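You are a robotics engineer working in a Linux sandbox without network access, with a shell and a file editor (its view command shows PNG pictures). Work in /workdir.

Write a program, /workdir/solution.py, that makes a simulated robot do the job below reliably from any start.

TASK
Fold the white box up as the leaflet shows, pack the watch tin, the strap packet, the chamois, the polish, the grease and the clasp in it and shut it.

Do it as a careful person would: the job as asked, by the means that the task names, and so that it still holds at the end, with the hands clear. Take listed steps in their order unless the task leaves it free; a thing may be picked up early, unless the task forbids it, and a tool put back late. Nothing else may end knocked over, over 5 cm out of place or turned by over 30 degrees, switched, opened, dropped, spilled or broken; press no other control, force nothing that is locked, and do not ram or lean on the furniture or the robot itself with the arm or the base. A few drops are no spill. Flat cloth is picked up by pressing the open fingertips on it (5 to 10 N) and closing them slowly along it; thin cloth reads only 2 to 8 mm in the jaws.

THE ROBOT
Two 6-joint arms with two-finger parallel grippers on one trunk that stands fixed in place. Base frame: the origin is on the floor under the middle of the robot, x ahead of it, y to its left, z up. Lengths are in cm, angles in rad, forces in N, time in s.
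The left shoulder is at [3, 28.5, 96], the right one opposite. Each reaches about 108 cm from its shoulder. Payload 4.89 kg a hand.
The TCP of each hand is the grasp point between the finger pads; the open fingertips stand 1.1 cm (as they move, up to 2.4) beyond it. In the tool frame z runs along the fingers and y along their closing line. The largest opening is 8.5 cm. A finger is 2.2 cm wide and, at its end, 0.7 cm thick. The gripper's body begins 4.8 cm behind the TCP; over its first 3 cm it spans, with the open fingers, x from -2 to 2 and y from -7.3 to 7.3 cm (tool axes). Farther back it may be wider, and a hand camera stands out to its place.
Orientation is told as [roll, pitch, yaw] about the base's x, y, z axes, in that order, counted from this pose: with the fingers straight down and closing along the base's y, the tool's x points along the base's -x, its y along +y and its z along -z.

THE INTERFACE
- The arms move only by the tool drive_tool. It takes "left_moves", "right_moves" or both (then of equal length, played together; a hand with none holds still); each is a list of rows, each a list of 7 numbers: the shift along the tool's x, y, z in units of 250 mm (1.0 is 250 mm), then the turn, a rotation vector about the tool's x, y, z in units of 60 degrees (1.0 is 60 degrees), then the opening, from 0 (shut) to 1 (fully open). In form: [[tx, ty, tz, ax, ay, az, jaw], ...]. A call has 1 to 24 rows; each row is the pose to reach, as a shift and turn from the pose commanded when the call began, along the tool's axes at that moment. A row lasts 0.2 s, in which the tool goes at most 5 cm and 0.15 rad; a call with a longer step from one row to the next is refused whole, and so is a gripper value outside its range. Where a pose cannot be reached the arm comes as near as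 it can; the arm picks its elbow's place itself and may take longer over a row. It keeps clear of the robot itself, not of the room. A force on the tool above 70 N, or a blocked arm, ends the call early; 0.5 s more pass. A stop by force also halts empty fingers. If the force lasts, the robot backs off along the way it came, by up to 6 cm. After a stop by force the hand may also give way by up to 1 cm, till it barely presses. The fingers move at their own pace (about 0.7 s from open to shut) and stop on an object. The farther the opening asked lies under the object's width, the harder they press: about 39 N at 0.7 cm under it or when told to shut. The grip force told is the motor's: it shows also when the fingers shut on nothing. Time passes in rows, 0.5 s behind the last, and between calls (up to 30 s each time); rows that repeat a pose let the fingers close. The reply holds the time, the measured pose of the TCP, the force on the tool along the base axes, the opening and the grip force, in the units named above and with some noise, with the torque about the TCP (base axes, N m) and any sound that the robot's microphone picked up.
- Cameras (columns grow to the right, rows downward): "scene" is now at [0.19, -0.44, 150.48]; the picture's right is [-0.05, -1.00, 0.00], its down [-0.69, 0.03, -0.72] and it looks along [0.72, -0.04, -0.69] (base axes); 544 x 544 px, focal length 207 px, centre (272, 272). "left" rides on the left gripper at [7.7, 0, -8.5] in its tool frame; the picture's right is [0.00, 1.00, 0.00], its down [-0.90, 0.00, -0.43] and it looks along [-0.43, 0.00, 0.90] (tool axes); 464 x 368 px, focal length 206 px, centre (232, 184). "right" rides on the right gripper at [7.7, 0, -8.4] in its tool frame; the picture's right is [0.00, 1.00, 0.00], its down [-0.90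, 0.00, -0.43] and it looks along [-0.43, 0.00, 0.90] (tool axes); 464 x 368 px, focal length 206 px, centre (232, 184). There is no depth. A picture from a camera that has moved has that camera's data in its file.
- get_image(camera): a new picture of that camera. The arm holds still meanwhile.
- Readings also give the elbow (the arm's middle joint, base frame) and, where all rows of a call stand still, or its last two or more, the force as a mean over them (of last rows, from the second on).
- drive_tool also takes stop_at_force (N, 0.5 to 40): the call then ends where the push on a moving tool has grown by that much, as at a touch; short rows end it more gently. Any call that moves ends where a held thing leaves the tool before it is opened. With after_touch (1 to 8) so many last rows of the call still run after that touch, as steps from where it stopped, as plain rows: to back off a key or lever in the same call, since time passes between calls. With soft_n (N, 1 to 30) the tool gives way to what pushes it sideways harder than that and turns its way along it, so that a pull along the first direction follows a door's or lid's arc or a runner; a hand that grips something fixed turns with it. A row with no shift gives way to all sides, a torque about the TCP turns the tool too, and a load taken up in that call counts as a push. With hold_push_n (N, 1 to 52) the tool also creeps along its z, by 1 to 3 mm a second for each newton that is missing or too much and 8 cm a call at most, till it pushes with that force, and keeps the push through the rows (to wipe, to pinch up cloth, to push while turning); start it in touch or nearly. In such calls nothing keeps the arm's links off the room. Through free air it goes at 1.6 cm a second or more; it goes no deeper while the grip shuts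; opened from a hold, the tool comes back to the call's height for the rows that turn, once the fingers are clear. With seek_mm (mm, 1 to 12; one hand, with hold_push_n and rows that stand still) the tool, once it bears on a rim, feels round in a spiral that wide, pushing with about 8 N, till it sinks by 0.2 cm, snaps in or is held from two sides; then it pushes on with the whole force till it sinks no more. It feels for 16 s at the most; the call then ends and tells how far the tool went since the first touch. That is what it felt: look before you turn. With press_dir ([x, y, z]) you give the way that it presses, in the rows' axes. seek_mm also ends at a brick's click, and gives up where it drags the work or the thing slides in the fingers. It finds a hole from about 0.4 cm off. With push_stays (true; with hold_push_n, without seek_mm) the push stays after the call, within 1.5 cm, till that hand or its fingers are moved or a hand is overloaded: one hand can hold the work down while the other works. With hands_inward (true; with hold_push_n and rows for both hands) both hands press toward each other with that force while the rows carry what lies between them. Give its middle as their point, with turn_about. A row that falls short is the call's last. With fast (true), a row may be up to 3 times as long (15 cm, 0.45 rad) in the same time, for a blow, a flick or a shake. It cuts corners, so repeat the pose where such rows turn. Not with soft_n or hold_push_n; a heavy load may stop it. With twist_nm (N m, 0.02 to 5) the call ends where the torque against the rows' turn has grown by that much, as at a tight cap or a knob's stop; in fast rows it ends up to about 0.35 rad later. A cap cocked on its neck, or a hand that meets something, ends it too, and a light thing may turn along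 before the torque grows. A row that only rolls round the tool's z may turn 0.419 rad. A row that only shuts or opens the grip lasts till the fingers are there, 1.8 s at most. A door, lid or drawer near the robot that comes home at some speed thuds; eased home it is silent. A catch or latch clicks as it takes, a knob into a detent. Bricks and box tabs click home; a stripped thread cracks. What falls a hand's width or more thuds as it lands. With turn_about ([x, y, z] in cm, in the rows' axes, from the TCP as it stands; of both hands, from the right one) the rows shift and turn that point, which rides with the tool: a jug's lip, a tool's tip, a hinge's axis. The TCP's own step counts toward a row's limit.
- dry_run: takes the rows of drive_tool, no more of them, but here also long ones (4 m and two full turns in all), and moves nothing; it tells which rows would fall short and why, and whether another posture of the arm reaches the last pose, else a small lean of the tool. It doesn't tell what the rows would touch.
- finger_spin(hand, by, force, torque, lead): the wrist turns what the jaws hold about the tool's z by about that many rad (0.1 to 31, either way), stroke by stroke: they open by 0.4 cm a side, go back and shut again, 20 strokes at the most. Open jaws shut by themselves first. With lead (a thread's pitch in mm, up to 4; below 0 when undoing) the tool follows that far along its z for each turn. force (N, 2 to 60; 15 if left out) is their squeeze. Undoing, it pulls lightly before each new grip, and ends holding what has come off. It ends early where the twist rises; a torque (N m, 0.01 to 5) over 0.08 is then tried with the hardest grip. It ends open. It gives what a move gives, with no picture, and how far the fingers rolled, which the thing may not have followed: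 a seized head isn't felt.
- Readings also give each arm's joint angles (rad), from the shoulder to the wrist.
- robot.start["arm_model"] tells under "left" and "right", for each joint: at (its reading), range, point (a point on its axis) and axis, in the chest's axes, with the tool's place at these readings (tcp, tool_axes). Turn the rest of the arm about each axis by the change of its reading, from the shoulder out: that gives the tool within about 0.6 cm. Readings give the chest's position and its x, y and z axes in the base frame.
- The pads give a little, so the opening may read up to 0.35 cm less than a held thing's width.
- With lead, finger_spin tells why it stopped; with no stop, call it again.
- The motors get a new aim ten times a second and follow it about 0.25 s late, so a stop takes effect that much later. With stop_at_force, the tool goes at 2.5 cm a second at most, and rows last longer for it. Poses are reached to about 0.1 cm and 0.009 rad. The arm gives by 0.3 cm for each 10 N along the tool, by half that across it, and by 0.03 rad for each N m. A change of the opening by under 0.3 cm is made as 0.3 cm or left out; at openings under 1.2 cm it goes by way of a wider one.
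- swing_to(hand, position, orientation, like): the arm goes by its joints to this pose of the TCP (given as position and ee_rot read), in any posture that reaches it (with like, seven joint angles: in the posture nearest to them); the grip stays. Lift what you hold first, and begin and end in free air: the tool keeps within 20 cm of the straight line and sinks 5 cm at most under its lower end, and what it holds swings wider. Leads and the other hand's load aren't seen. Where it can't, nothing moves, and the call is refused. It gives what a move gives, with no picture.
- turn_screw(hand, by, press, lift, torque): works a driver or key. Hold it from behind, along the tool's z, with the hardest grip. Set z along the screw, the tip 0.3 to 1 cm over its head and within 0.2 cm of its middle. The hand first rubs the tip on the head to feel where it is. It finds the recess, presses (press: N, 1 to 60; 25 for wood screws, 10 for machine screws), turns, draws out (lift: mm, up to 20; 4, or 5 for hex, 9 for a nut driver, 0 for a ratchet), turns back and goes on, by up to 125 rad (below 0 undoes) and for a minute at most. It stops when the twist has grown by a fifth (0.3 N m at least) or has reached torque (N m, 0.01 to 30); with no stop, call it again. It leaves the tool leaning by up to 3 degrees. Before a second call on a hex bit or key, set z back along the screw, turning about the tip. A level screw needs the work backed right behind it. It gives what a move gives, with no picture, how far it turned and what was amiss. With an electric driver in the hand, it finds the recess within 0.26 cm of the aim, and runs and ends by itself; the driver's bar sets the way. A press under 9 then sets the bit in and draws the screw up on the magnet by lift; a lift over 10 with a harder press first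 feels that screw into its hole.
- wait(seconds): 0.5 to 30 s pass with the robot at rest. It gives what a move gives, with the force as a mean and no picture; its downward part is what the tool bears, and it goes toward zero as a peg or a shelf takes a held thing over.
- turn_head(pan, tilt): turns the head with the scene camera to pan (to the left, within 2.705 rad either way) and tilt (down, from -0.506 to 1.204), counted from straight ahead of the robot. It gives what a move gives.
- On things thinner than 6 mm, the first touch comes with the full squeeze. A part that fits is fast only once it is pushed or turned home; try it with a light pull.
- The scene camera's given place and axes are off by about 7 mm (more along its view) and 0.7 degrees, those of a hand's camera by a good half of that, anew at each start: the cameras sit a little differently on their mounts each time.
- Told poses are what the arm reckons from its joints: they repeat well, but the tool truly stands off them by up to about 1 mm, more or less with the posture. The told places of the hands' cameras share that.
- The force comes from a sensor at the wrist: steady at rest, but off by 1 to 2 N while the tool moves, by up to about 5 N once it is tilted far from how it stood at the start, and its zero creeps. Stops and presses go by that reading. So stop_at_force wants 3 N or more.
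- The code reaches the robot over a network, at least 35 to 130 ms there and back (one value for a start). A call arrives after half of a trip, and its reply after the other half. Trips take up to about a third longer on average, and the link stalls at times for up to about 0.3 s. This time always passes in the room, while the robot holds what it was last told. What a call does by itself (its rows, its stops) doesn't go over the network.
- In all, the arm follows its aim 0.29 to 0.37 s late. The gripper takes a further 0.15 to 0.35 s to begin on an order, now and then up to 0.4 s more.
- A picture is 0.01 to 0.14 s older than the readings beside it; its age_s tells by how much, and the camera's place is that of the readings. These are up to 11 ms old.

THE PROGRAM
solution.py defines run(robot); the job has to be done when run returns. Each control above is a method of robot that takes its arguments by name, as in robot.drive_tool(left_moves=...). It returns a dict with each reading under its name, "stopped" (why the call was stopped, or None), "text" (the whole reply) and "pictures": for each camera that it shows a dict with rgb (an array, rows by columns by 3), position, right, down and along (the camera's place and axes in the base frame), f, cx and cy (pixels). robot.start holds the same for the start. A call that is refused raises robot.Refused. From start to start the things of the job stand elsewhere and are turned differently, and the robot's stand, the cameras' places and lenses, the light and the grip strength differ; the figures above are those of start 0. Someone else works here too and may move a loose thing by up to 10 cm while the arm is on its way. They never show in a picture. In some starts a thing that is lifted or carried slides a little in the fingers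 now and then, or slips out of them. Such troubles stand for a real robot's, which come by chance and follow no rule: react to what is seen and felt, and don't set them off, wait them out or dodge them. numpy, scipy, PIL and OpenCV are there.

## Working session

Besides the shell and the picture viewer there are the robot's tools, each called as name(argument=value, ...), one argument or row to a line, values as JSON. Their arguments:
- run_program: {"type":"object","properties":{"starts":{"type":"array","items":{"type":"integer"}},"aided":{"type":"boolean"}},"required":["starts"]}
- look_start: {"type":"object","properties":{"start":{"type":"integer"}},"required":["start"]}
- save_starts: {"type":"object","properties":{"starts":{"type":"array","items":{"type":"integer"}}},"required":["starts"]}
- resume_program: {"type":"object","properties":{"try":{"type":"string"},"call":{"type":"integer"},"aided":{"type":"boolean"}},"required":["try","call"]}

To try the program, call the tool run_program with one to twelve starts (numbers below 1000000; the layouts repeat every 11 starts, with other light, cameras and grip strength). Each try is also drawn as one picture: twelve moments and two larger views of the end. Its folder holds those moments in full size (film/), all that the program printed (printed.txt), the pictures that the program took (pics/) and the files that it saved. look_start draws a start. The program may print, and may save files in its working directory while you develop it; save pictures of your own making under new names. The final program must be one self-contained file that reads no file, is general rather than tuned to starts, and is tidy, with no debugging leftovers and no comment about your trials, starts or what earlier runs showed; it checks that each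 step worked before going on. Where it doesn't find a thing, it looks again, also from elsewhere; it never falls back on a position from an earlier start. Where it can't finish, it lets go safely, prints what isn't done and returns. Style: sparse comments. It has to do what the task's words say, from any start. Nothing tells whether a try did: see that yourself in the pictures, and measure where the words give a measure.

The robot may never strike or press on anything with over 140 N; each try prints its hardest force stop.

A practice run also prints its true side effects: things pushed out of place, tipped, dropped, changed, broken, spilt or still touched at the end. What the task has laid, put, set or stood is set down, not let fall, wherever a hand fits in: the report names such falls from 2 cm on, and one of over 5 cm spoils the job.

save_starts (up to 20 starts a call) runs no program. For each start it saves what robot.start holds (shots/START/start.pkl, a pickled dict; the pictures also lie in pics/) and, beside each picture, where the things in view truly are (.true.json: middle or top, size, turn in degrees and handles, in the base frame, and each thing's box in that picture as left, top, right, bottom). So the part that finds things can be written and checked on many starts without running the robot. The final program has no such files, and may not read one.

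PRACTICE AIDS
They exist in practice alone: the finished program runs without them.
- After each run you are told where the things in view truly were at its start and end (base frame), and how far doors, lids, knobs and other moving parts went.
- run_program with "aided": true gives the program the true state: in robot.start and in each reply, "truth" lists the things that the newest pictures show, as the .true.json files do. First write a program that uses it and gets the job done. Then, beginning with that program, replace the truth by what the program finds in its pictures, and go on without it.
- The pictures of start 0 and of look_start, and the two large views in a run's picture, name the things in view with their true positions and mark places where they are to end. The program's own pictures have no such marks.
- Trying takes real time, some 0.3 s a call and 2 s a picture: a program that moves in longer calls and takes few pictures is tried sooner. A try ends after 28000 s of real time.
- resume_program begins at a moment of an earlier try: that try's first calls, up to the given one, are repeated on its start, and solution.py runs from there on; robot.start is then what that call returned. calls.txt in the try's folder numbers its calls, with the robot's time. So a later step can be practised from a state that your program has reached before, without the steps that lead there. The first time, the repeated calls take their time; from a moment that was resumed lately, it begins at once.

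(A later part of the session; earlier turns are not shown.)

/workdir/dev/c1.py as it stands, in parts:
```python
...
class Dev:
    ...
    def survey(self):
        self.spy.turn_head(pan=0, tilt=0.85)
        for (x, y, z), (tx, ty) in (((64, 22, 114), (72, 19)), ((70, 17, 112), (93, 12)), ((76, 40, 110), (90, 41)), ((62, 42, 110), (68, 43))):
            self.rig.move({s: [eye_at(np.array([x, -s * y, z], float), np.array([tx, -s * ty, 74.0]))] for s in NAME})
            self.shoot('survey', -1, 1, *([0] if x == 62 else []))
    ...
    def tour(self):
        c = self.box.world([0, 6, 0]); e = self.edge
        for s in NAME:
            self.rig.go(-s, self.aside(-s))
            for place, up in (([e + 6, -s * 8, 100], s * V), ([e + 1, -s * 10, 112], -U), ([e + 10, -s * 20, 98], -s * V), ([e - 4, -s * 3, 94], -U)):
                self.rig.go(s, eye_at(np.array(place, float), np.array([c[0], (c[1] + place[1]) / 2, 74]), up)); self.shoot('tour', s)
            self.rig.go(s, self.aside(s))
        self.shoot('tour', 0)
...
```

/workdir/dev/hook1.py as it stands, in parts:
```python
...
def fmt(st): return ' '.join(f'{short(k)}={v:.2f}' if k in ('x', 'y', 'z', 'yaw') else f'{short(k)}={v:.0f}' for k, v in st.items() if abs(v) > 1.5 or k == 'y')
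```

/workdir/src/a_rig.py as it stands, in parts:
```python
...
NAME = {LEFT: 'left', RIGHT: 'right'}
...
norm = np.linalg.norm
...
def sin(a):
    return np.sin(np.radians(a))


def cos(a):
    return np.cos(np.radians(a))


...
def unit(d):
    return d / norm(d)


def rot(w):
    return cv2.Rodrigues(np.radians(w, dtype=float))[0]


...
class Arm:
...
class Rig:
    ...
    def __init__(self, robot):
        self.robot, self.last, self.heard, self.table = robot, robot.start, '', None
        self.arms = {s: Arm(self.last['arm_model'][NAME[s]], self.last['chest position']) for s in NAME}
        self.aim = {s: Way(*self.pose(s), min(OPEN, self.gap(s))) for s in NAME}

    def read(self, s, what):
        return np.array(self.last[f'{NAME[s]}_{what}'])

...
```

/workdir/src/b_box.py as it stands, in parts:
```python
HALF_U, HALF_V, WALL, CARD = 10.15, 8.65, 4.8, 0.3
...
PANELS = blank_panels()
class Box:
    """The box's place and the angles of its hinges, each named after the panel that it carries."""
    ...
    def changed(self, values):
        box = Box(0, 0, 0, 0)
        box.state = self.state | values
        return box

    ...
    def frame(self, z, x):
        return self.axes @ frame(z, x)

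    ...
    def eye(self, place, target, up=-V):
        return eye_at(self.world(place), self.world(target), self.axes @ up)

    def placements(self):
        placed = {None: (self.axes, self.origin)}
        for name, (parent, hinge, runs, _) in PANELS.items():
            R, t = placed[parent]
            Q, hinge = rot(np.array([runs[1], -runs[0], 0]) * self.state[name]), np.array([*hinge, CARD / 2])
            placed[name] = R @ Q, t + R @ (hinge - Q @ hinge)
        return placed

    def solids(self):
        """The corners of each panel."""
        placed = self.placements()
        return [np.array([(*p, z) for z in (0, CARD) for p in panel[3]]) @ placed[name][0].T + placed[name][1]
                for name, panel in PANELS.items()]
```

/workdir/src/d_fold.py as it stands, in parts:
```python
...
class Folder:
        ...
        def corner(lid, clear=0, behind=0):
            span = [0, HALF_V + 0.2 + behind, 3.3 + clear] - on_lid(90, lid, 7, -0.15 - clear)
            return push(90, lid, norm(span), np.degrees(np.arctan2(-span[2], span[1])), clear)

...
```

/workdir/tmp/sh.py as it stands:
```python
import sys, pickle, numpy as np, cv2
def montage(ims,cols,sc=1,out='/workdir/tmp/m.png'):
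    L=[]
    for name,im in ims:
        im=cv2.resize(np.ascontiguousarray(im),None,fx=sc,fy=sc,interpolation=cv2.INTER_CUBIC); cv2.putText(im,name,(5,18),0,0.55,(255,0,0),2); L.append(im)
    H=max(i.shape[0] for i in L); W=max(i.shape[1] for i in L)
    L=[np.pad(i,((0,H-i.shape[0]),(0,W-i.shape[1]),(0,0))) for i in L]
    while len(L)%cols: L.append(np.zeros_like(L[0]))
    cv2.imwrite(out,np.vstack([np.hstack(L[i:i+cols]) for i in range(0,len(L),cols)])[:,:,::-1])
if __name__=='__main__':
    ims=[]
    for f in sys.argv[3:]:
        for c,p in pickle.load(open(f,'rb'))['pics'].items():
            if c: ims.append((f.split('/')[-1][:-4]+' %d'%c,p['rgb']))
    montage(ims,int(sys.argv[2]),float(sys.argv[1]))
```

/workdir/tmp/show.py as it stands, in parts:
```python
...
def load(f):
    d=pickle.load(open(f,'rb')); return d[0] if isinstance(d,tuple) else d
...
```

View /workdir/tmp/m.png

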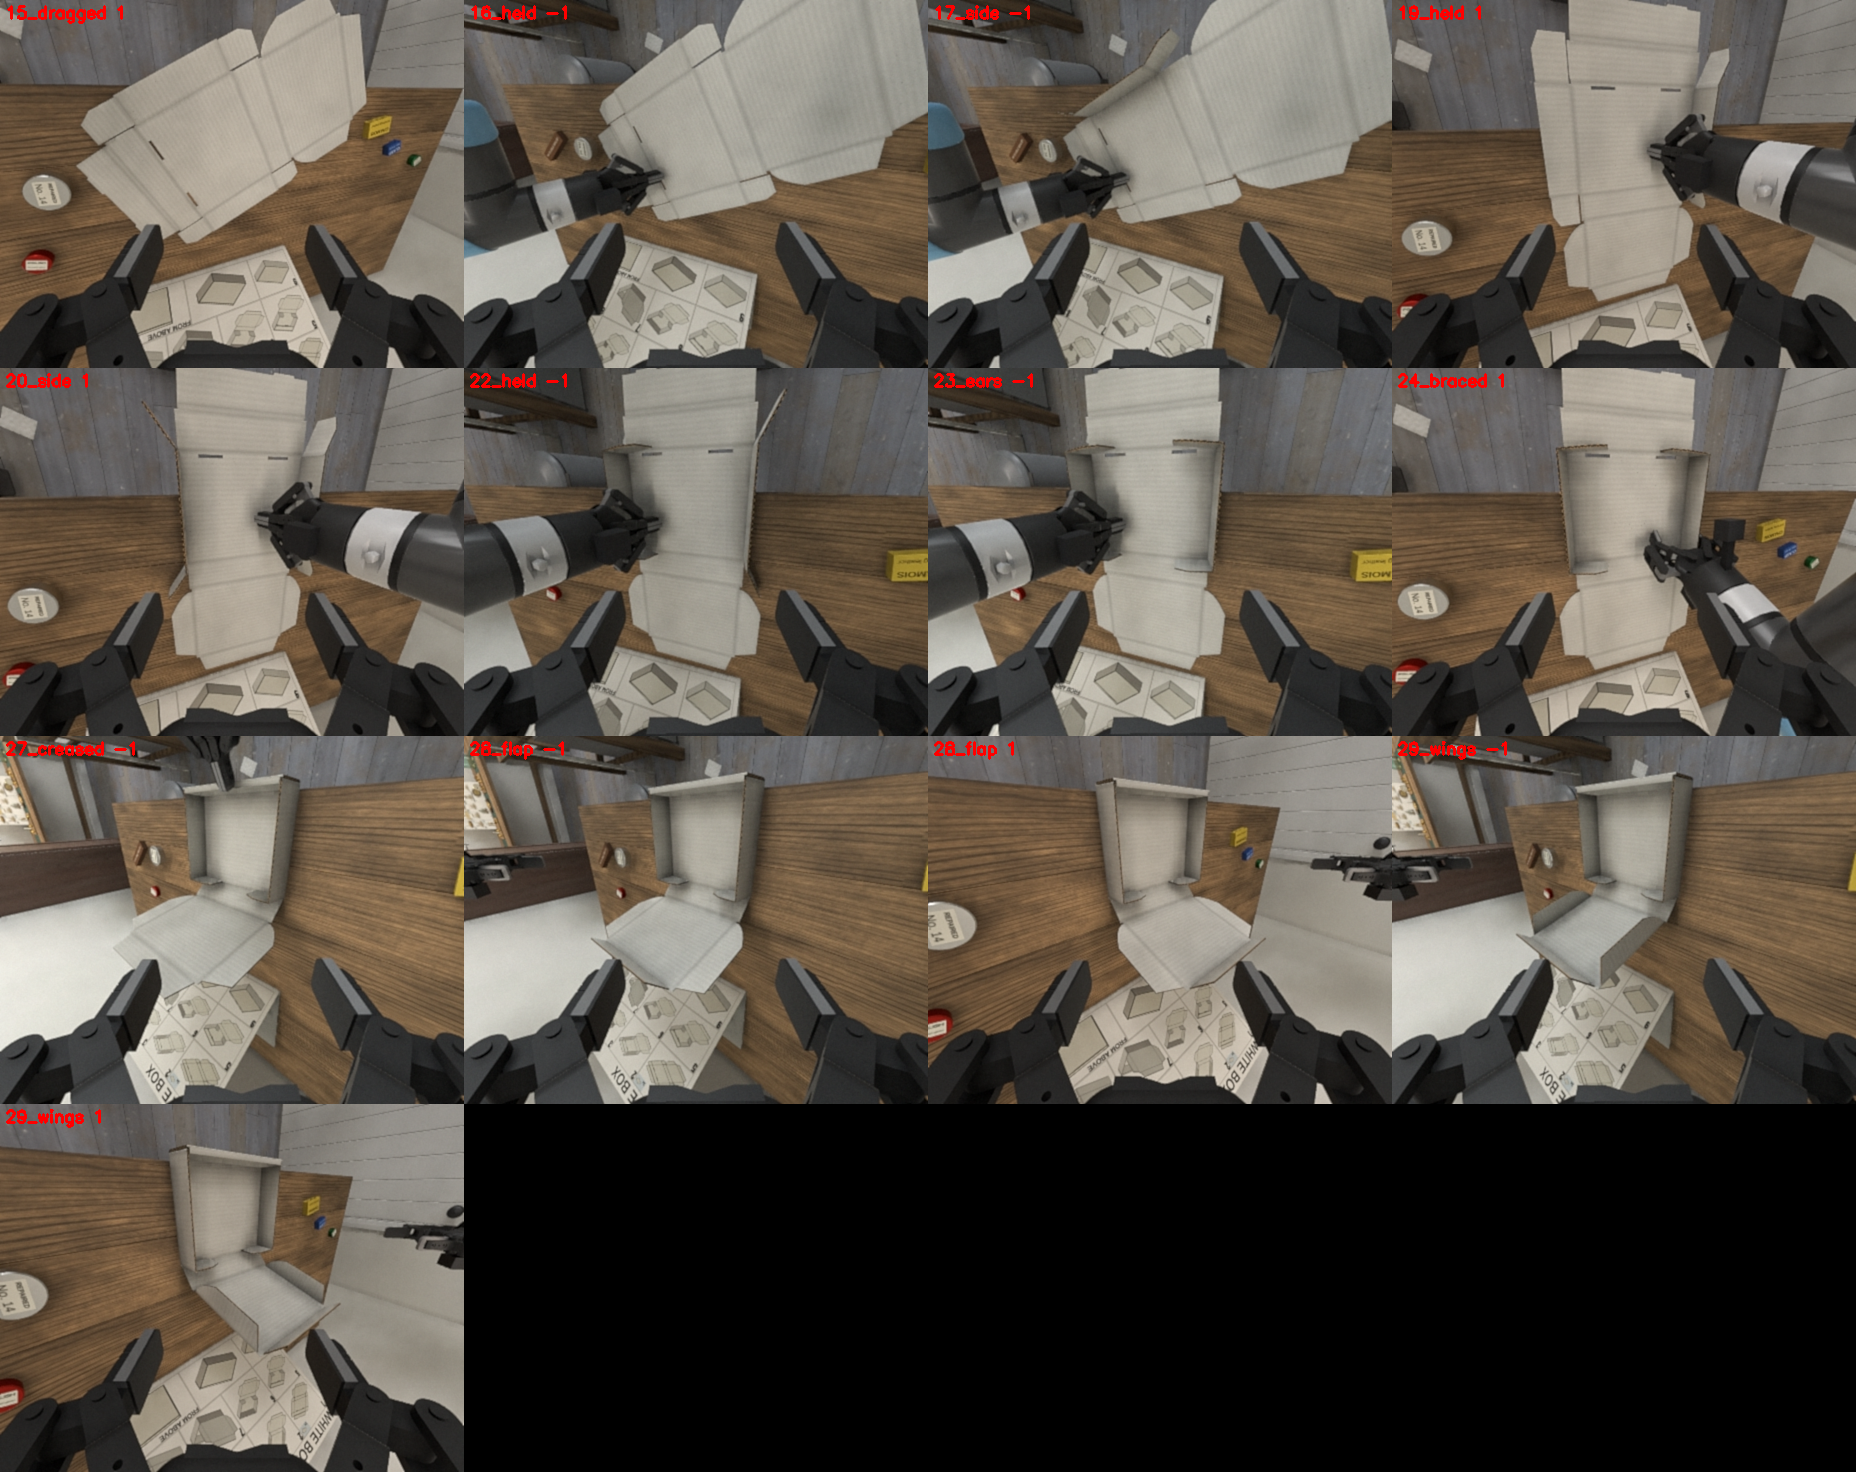

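```bash
cd /workdir; python3 - <<'EOF'
import pickle,glob,sys
sys.path.insert(0,'tmp'); from sh import montage
ims=[]
for k in (2,9,7):
    for f in sorted(glob.glob(f'runs/048_start{k}/2[6-9]*.pkl')):
        d=pickle.load(open(f,'rb')); T=d['truth']
        print(k,f[-14:],[(n,T['white box '+n]['now'],T['white box '+n]['centre']) for n in ('back wall','lid','lid flap')])
        if 'crea' in f or 'lifted' in f: ims.append((f[5:],d['pics'][0]['rgb'][120:340,170:390]))
montage(ims,4,2)
EOF
sed -n '150,175p' runs/048_start7/calls.txt | tr '\n' ';'; sed -n '152,175p' runs/048_start9/calls.txt | tr '\n' ';'
```

```text
2 /26_lifted.pkl [('back wall', 0.0, [78.3, -0.1, 74.1]), ('lid', -1.0, [92.4, -0.1, 80.3]), ('lid flap', 0.0, [101.3, 0.0, 85.1])]
2 27_creased.pkl [('back wall', 0.0, [78.3, -0.1, 74.1]), ('lid', 72.2, [72.9, -0.3, 81.6]), ('lid flap', 0.0, [63.2, -0.3, 84.3])]
2 t2/28_flap.pkl [('back wall', 0.0, [78.3, -0.1, 74.1]), ('lid', 32.8, [87.2, -0.2, 84.9]), ('lid flap', 58.9, [88.4, -0.2, 94.2])]
2 2/29_wings.pkl [('back wall', 39.8, [82.6, -0.1, 75.7]), ('lid', 34.5, [86.6, -0.2, 85.1]), ('lid flap', 58.8, [87.5, -0.2, 94.4])]
9 /26_lifted.pkl [('back wall', 0.1, [78.3, -0.4, 74.2]), ('lid', -0.7, [92.3, -0.9, 80.4]), ('lid flap', 0.0, [101.2, -1.1, 85.2])]
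9 27_creased.pkl [('back wall', 0.1, [78.3, -0.4, 74.2]), ('lid', 71.8, [72.9, -0.6, 81.7]), ('lid flap', 0.0, [63.2, -0.3, 84.5])]
9 t9/28_flap.pkl [('back wall', 0.1, [78.3, -0.4, 74.2]), ('lid', 32.8, [87.1, -0.9, 85.0]), ('lid flap', 58.8, [88.3, -0.9, 94.2])]
9 9/29_wings.pkl [('back wall', 40.8, [82.7, -0.9, 75.7]), ('lid', 34.4, [86.5, -1.0, 85.2]), ('lid flap', 58.7, [87.2, -1.0, 94.5])]
7 /26_lifted.pkl [('back wall', 0.0, [74.1, -0.3, 74.2]), ('lid', -0.9, [90.1, -0.5, 80.3]), ('lid flap', 0.0, [64.2, 14.3, 74.1])]
7 27_creased.pkl [('back wall', 35.5, [80.7, -0.5, 75.6]), ('lid', -0.9, [90.1, -0.5, 80.3]), ('lid flap', 0.0, [61.3, -0.1, 84.6])]
7 t7/28_flap.pkl [('back wall', 35.5, [80.7, -0.5, 75.6]), ('lid', 23.7, [87.6, -3.1, 82.7]), ('lid flap', 0.0, [94.0, -3.8, 90.6])]
7 7/29_wings.pkl [('back wall', 27.3, [80.4, -2.2, 75.3]), ('lid', 23.7, [87.6, -3.1, 82.7]), ('lid flap', 0.0, [94.0, -3.8, 90.6])]
150 305.2 s drive_tool;151 307.0 s drive_tool;152 312.0 s drive_tool;153 312.9 s drive_tool;154 315.4 s drive_tool;155 316.8 s drive_tool;156 317.9 s drive_tool;157 318.0 s get_image;158 322.0 s drive_tool;159 324.1 s drive_tool;160 328.5 s drive_tool;161 331.9 s drive_tool;162 335.0 s drive_tool;163 335.1 s get_image;164 335.3 s get_image;165 339.9 s drive_tool;166 342.3 s drive_tool;167 345.6 s drive_tool;168 349.9 s drive_tool;169 351.0 s drive_tool;170 356.1 s drive_tool;171 356.2 s get_image;172 356.3 s get_image;173 356.4 s get_image;174 359.4 s drive_tool;175 363.3 s drive_tool;152 293.8 s drive_tool;153 298.7 s drive_tool;154 299.6 s drive_tool;155 302.2 s drive_tool;156 304.4 s drive_tool;157 305.5 s drive_tool;158 305.6 s get_image;159 309.5 s drive_tool;160 311.6 s drive_tool;161 316.1 s drive_tool;162 319.4 s drive_tool;163 322.6 s drive_tool;164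 322.6 s get_image;165 322.6 s get_image;166 326.4 s drive_tool;167 328.7 s drive_tool;168 331.8 s drive_tool;169 336.2 s drive_tool;170 337.3 s drive_tool;171 342.4 s drive_tool;172 342.4 s get_image;173 342.4 s get_image;174 342.5 s get_image;175 345.4 s drive_tool;
```

View /workdir/tmp/m.png

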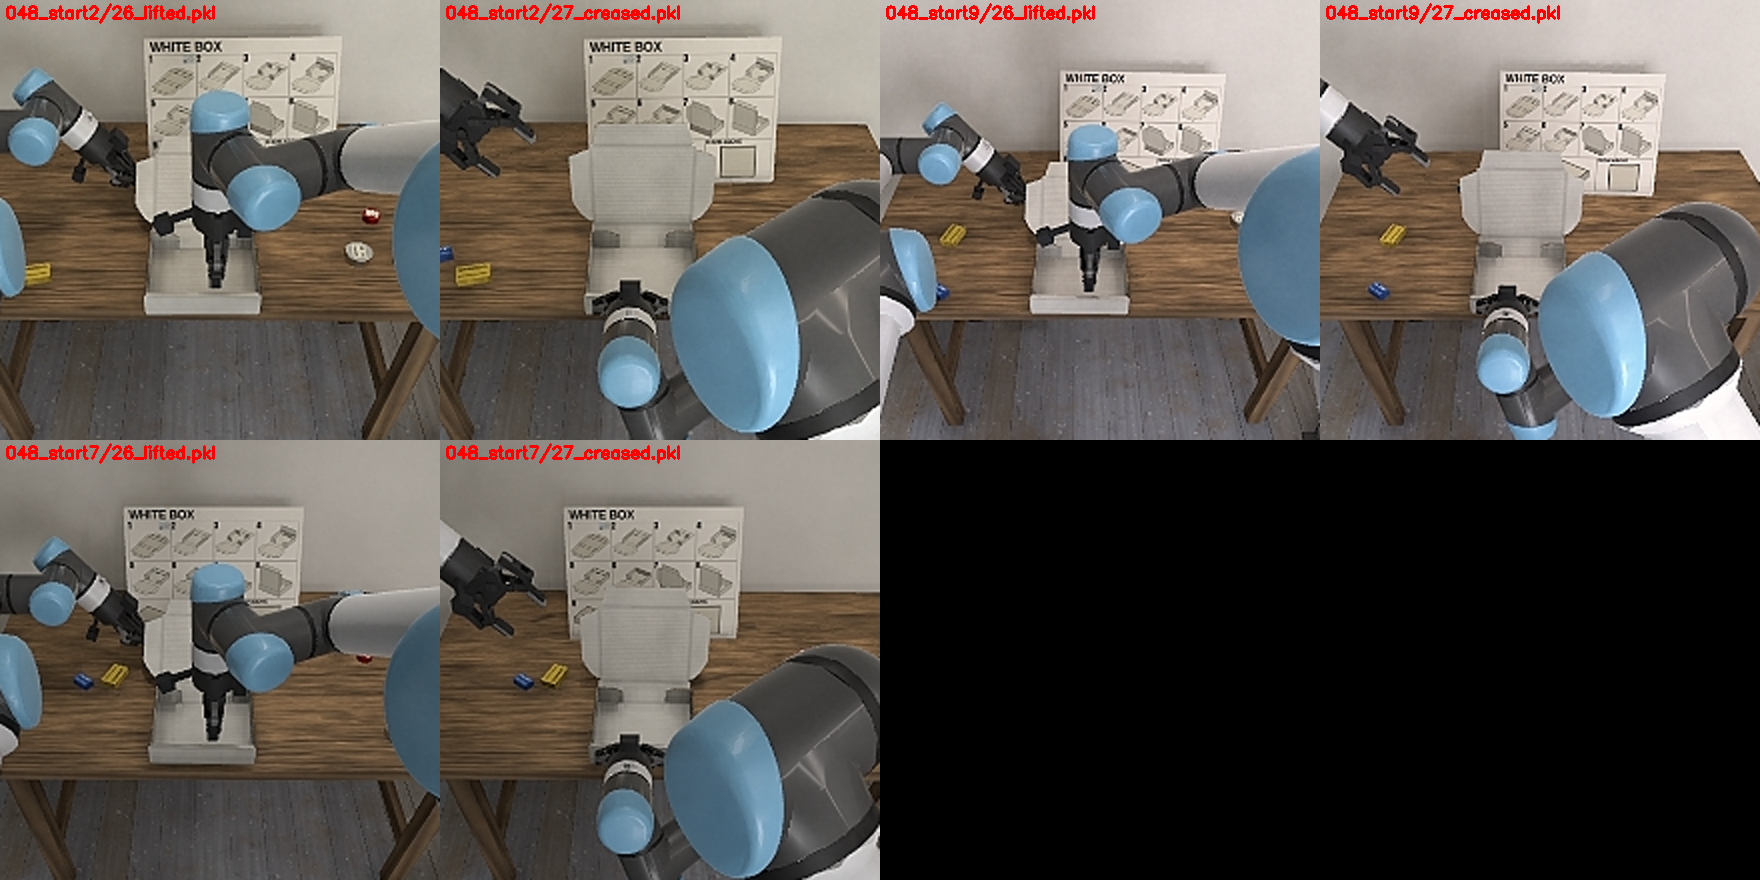

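```bash
cd /workdir; cat > src/c_sight.py <<'EOF'


def sample(image, px):
    """The image's values at the pixel positions px, which has at least two rows of them."""
    px = np.asarray(px, np.float32)
    values = cv2.remap(image, px.reshape(len(px), -1, 2), None, cv2.INTER_LINEAR, borderValue=0)
    return values.reshape(px.shape[:-1] + image.shape[2:])


def fill(mask, corners):
    cv2.fillConvexPoly(mask, cv2.convexHull(np.int32(np.clip(corners, -2000, 4000) * 16)), 1, shift=4)


def disc(radius):
    return cv2.getStructuringElement(cv2.MORPH_ELLIPSE, (2 * int(radius) + 1,) * 2)


def rim_samples():
    """Points along the panels' outlines: the panel's number, the point and the outline's normal."""
    samples = []
    for number, panel in enumerate(PANELS.values()):
        corners = np.array([(*p, 0) for p in panel[3]])
        for a, b in zip(corners, np.roll(corners, 1, axis=0)):
            normal = np.cross(unit(b - a), Z)
            normal *= np.sign(normal @ (a - corners.mean(axis=0)))
            n = int(norm(b - a) / 0.6)
            samples += [(number, a + (b - a) * (k + 1) / (n + 1), normal) for k in range(n)]
    return [np.array(column) for column in zip(*samples)]


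RIM_PANEL, RIM_POINT, RIM_NORMAL = rim_samples()
Edges = namedtuple('Edges', 'panel point px normal')


class View:
    """A picture. mount, shared by all pictures of a camera, corrects the camera's told place (cm)
    and axes (degrees) and tells how far bright things bleed outward (pixels)."""

    def __init__(self, picture, mount, balls):
        self.rgb = np.asarray(picture['rgb'], np.float32)
        self.place, self.mount = np.array(picture['position']), mount
        self.axes = np.column_stack([picture[k] for k in ('right', 'down', 'along')])
        self.f, self.centre = picture['f'], np.array([picture['cx'], picture['cy']]) - 0.5
        self.free = np.ones(self.rgb.shape[:2], np.float32)
        for ball in balls:
            self.hide(ball)
        red, green, blue = cv2.split(cv2.GaussianBlur(self.rgb, (0, 0), 0.7))
        self.blue = np.ascontiguousarray(self.rgb[..., 2])
        self.brown = np.clip(((red - blue) / (red + blue + 10) - 0.14) / 0.08, 0, 1) * self.free
        self.pale = np.clip((np.minimum(red, blue) - 50) / 25, 0, 1) * (self.free - self.brown)

    def hide(self, ball):
        to = ball[:3] - self.place
        if norm(to) > ball[3] + 1.5:
            ring = np.array([(cos(a), sin(a), 0) for a in range(0, 360, 30)]) @ frame(to, U + V + Z).T
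            seen = (to + ring * ball[3] / np.sqrt(1 - (ball[3] / norm(to)) ** 2)) @ self.axes
            if seen[:, 2].max() > 1:
                cover = np.zeros(self.free.shape, np.uint8)
                fill(cover, seen[:, :2] / np.maximum(seen[:, 2:], 0.5) * self.f + self.centre)
                self.free[cover > 0] = 0

    def project(self, points):
        seen = (points - self.place - self.axes @ self.mount[:3]) @ self.axes @ rot(self.mount[3:6])
        return seen[..., :2] / np.maximum(seen[..., 2:], 0.5) * self.f + self.centre

    def on_plane(self, points, z):
        """Where the lines of sight through the points meet the height z."""
        return self.place + (points - self.place) * ((z - self.place[2]) / (points[:, 2:] - self.place[2]))

    def outline(self, box):
        """Where the outline of the box's white faces should show. The card's cut edges are brown."""
        R, t = box.placements()
        face = CARD * (np.einsum('ki,ki->k', self.place - t, R[:, :, 2]) > CARD / 2)
        mask = np.zeros(np.multiply(self.free.shape, 2), np.uint8)
        for corners in box.solids():
            fill(mask, self.project(corners) * 2)
        point = RIM_POINT + np.outer(face[RIM_PANEL], Z)
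        px, along, out = (self.project(box.locate(RIM_PANEL, point + 0.05 * d))
                          for d in (0, np.cross(RIM_NORMAL, Z), RIM_NORMAL))
        normal = (along - px)[:, ::-1] * [1, -1]
        normal *= np.sign(np.sum(normal * (out - px), axis=1, keepdims=True)) / (norm(normal, axis=1, keepdims=True) + 1e-9)
        across = px[:, None] + normal[:, None] * np.array([-4, -2, 2.5, 4.5])[:, None]
        keep = (sample(mask, across * 2) == [1, 1, 0, 0]).all(axis=1) & (sample(self.free, across) > 0.99).all(axis=1)
        return Edges(RIM_PANEL[keep], point[keep], px[keep], normal[keep])

    def match(self, box, reach):
        """The outline's points, moved to the nearest steps from card to something darker, and which have one."""
        edges = self.outline(box)
        if len(edges.px) < 2:
            return edges, np.zeros(len(edges.px), bool)
        offsets = np.arange(-reach - 3, reach + 3.1, 0.5)
        line = edges.px[:, None] + edges.normal[:, None] * offsets[:, None]
        along = edges.normal[:, None, ::-1] * [1, -1]
        blue = sum(sample(self.blue, line + along * k) for k in (-1, 0, 1)) / 3
        inside, outside = np.minimum(blue[:, :-12], blue[:, 2:-10]), np.maximum(blue[:, 12:], blue[:, 10:-2])
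        good = (inside - outside > 0.2 * inside) & (sample(self.pale, line)[:, :-12] > 0.5)
        good &= sample(self.free, line)[:, 12:] > 0.99
        slope = blue[:, 3:-7] - blue[:, 7:-3]
        strength = slope[:, 1:-1] * good * (slope[:, 1:-1] >= np.maximum(slope[:, :-2], slope[:, 2:]))
        rows, best = np.arange(len(blue)), strength.argmax(axis=1)
        before, at, after = (slope[rows, best + k] for k in range(3))
        shift = offsets[best + 6] + 0.25 * (after - before) / np.maximum(2 * at - before - after, 1e-3)
        return edges._replace(px=edges.px + edges.normal * shift[:, None]), strength[rows, best] > 0

    def misfit(self, box, edges):
        seen = self.project(box.locate(edges.panel, edges.point))
        return np.sum((edges.px - seen) * edges.normal, axis=1) - self.mount[6]

    def contrast(self, box, panels=PANELS):
        """Per point of the panels' outline: 1 where card lies inside it and table outside."""
        edges = self.outline(box)
        mine = np.isin(edges.panel, [list(PANELS).index(name) for name in panels])
        if mine.sum() < 2:
            return np.zeros(0)
        line = edges.px[mine, None] + edges.normal[mine, None] * np.array([-4, -1.5, 1.5, 4])[:, None]
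        return sample(self.pale - self.brown, line) @ [0.125, 0.125, -0.125, -0.125] * 2


PLACE = dict(x=3, y=3, yaw=5)
MOUNT_DOUBT = np.array([0.4, 0.4, 0.4, 0.4, 0.4, 0.4, 0.2])


def fit(box, views, doubt, mounts=(), reaches=(9, 5, 3, 2)):
    """Refines the entries of the box's state that doubt names, and the given camera mounts, so that
    the outline meets the pictures' edges. Returns the share of the outline that does."""
    names = list(doubt)
    spread = np.concatenate([[doubt[k] for k in names]] + [MOUNT_DOUBT] * len(mounts))
    prior = np.concatenate([[box.state[k] for k in names]] + [np.zeros(7)] * len(mounts))
    values = np.concatenate([prior[:len(names)], *mounts])

    def misfit(values):
        box.state.update(zip(names, values))
        for mount, new in zip(mounts, values[len(names):].reshape(-1, 7)):
            mount[:] = new
        return np.concatenate([view.misfit(box, edges) for view, (edges, _) in zip(views, matches)])

    for reach in reaches:
        matches = [view.match(box, reach) for view in views]
        found = np.concatenate([ok for _, ok in matches])
        J = np.column_stack([misfit(values + d) for d in np.eye(len(values)) * 0.01])
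        error = misfit(values)
        J, step = (J - error[:, None]) / 0.01, np.zeros(len(values))
        for scale in (1, 0.5, 0.3, 0.25, 0.25):
            weight = found / (1 + ((error + J @ step) / (scale * reach)) ** 2) ** 2
            step = -np.linalg.solve(J.T * weight @ J + np.diag(spread ** -2.0),
                                    J.T * weight @ error + (values - prior) / spread ** 2)
        values = values + step
        error = misfit(values)
    return np.sum(found & (np.abs(error) < 1)) / max(len(error), 60)


def scan(box, views, choices):
    """Sets the hinge angles to that of the choices which shows best."""
    box.state.update(max(choices, key=lambda angles: sum(v.contrast(box.changed(angles)).sum() for v in views)))


class Grid:
    """A square patch of a level plane."""

    def __init__(self, middle, half, cell):
        self.cell, self.corner = cell, np.subtract(middle[:2], half)
        steps = np.arange(0, 2 * half + cell / 2, cell)
        self.points = np.stack(np.meshgrid(self.corner[0] + steps, self.corner[1] + steps, middle[2]), -1)[:, :, 0]

    def px(self, points):
        return (np.asarray(points)[..., :2] - self.corner) / self.cell

    def lay(self, view, image):
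        return sample(image, view.project(self.points))

    def mean(self, views, image):
        """The mean of the views' images, each counting by how sharply it shows the place."""
        total = weights = 0
        for view in views:
            to = view.place - self.points
            weight = self.lay(view, view.free) * (to[..., 2] / norm(to, axis=2) ** 2 * 40) ** 4
            total, weights = total + weight * self.lay(view, image(view)), weights + weight
        return np.float32(total / (weights + 1e-6))

    def mask(self, solids):
        mask = np.zeros(self.points.shape[:2], np.uint8)
        for corners in solids:
            fill(mask, self.px(corners))
        return mask


def search(box, views, turns, radius):
    """Moves the box to where its outline shows best, within the radius."""
    ground, patch = Grid(box.origin, radius + 45, 0.5), Grid(box.origin, 45, 0.5)
    groups = [[view] for view in views] if any(box.state[name] for name in PANELS) else [views]
    evidence = [ground.mean(group, lambda v: v.pale - v.brown) for group in groups]
    best = -np.inf
    for turn in turns:
        solids, score = box.changed(dict(yaw=box.state['yaw'] + turn)).solids(), 0
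        for group, seen in zip(groups, evidence):
            mask = patch.mask(group[0].on_plane(corners, box.state['z']) for corners in solids)
            band = 2.0 * mask - cv2.erode(mask, disc(3)) - cv2.dilate(mask, disc(3))
            score += cv2.matchTemplate(seen, np.float32(band), cv2.TM_CCORR)
        _, top, _, at = cv2.minMaxLoc(score)
        if top > best:
            best, move = top, dict(zip(('x', 'y', 'yaw'), (*np.multiply(at, 0.5) - radius, turn)))
    box.state.update({k: box.state[k] + by for k, by in move.items()})
EOF
python3 - <<'EOF'
s=open('/workdir/src/b_box.py').read()
a=s.index("    def placements")
s=s[:a]+'''    def placements(self):
        """The turns and shifts that take each panel from the flat blank to where it is."""
        placed = {}
        for name, (parent, hinge, runs, _) in PANELS.items():
            R, t = placed.get(parent) or (self.axes, self.origin)
            Q, hinge = rot(np.array([runs[1], -runs[0], 0]) * self.state[name]), np.array([*hinge, CARD / 2])
            placed[name] = R @ Q, t + R @ (hinge - Q @ hinge)
        return [np.array(column) for column in zip(*placed.values())]

    def locate(self, panels, points):
        R, t = self.placements()
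        return np.einsum('kij,kj->ki', R[panels], points) + t[panels]

    def solids(self):
        """The corners of each panel."""
        return [np.array([(*p, z) for z in (0, CARD) for p in panel[3]]) @ R.T + t
                for panel, R, t in zip(PANELS.values(), *self.placements())]
'''
open('/workdir/src/b_box.py','w').write(s)
EOF
cat > mk.sh <<'EOF'
#!/bin/sh
cd /workdir; cat src/a_rig.py src/b_box.py src/c_sight.py src/d_fold.py dev/hook1.py "$@" > solution.py
EOF
./mk.sh dev/c1.py
cat > tmp/vis.py <<'EOF'
import sys,glob,time; sys.path[:0]=['/workdir','/workdir/tmp']
from solution import *
from sh import montage
def load(f,mounts,cams=(-1,1,0)):
    d=pickle.load(open(f,'rb')); L=d['last']
    balls={s:Arm(d['model'][NAME[s]],L['chest position']).balls(np.array(L[NAME[s]+'_joint angles'])[Arm.JOINTS],L[NAME[s]+'_finger_gap']) for s in NAME}
    B=np.vstack(list(balls.values()))
    return d,[View(p,mounts[c],B) for c,p in d['pics'].items() if c in cams]
def draw(v,box,sc=2):
    im=cv2.resize((v.rgb*(0.5+0.5*v.free[...,None])).astype(np.uint8),None,fx=sc,fy=sc,interpolation=cv2.INTER_CUBIC)
    e,ok=v.match(box,2); o=v.outline(box); r=v.misfit(box,e)
    for p,k,x in zip(o.px,ok,r): cv2.circle(im,tuple(np.int32((p+0.5)*sc*16-8)),16,(0,255,0) if k and abs(x)<1 else (255,255,0) if k else (255,0,0),-1,cv2.LINE_AA,4)
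    return im
def calib(run,verbose=True):
    mounts={c:np.zeros(7) for c in (-1,1,0)}; views=[]
    for f in sorted(glob.glob(run+'/*survey.pkl')+glob.glob(run+'/*tour.pkl')):
        d,v=load(f,mounts,(-1,1)); views+=v
    box=Box(80,0,74,0); t=time.time()
    search(box,views,range(0,360,4),30); t1=time.time(); c=fmt(box.state)
    q0=fit(box,views,PLACE,reaches=(12,8))
    q=fit(box,views,PLACE|dict(z=1),[mounts[-1],mounts[1]],(9,6,4,3,2,2))
    if verbose: print(run,c,'|',fmt(box.state),'| true',fmt(d['box']),'q %.2f %.2f t %.1f %.1f'%(q0,q,t1-t,time.time()-t1)); print('   ',mounts[-1],mounts[1])
    return box,views,mounts
if __name__=='__main__':
    for run in sys.argv[1:]:
        box,views,mounts=calib(run)
        print('    rms',np.array([np.std((lambda e,ok:v.misfit(box,e)[ok])(*v.match(box,2))) for v in views]))
    montage([('',draw(views[k],box)) for k in (0,3,8,13)],2)
EOF
python3 tmp/vis.py runs/048_start9 runs/048_start7 runs/048_start2
```

```text
runs/048_start9 x=79.50 y=-11.50 z=74.00 yaw=160.00 | x=79.39 y=-11.51 z=74.08 yaw=160.90 | true x=79.40 y=-11.50 z=74.00 yaw=160.83 q 0.50 0.81 t 0.6 0.9
    [ 0.03 -0.08 -0.18 -0.16  0.05 -0.22 -0.38] [-0.01  0.15 -0.47  0.53 -0.2   0.18 -0.24]
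    rms [0.58 0.54 0.68 0.75 0.88 0.79 0.75 0.68 0.86 0.59 0.63 0.64 0.48 0.58 0.92 0.65]
runs/048_start7 x=80.50 y=-17.00 z=74.00 yaw=20.00 | x=80.00 y=-16.80 z=74.21 yaw=19.72 | true x=80.00 y=-16.50 z=74.00 yaw=19.94 q 0.52 0.80 t 0.5 0.9
    [ 0.17  0.09 -0.19  0.11  0.06  0.37 -0.22] [ 0.04  0.37 -0.73  0.55  0.27 -0.47 -0.52]
    rms [0.55 0.74 0.62 0.8  0.55 0.77 0.55 0.73 0.94 0.61 0.67 0.76 0.95 0.76 0.76 0.7 ]
runs/048_start2 x=82.50 y=-6.00 z=74.00 yaw=32.00 | x=82.38 y=-6.25 z=74.09 yaw=30.53 | true x=82.40 y=-6.30 z=74.00 yaw=31.00 q 0.54 0.80 t 0.5 0.8
    [-0.27 -0.01  0.4  -0.3   0.03  0.26 -0.28] [-0.16 -0.33 -0.18 -0.44  0.11 -0.23 -0.25]
    rms [0.69 0.62 0.69 0.76 0.52 0.67 0.65 0.31 0.61 0.75 0.68 0.6  0.78 0.65 0.55 0.62]
```

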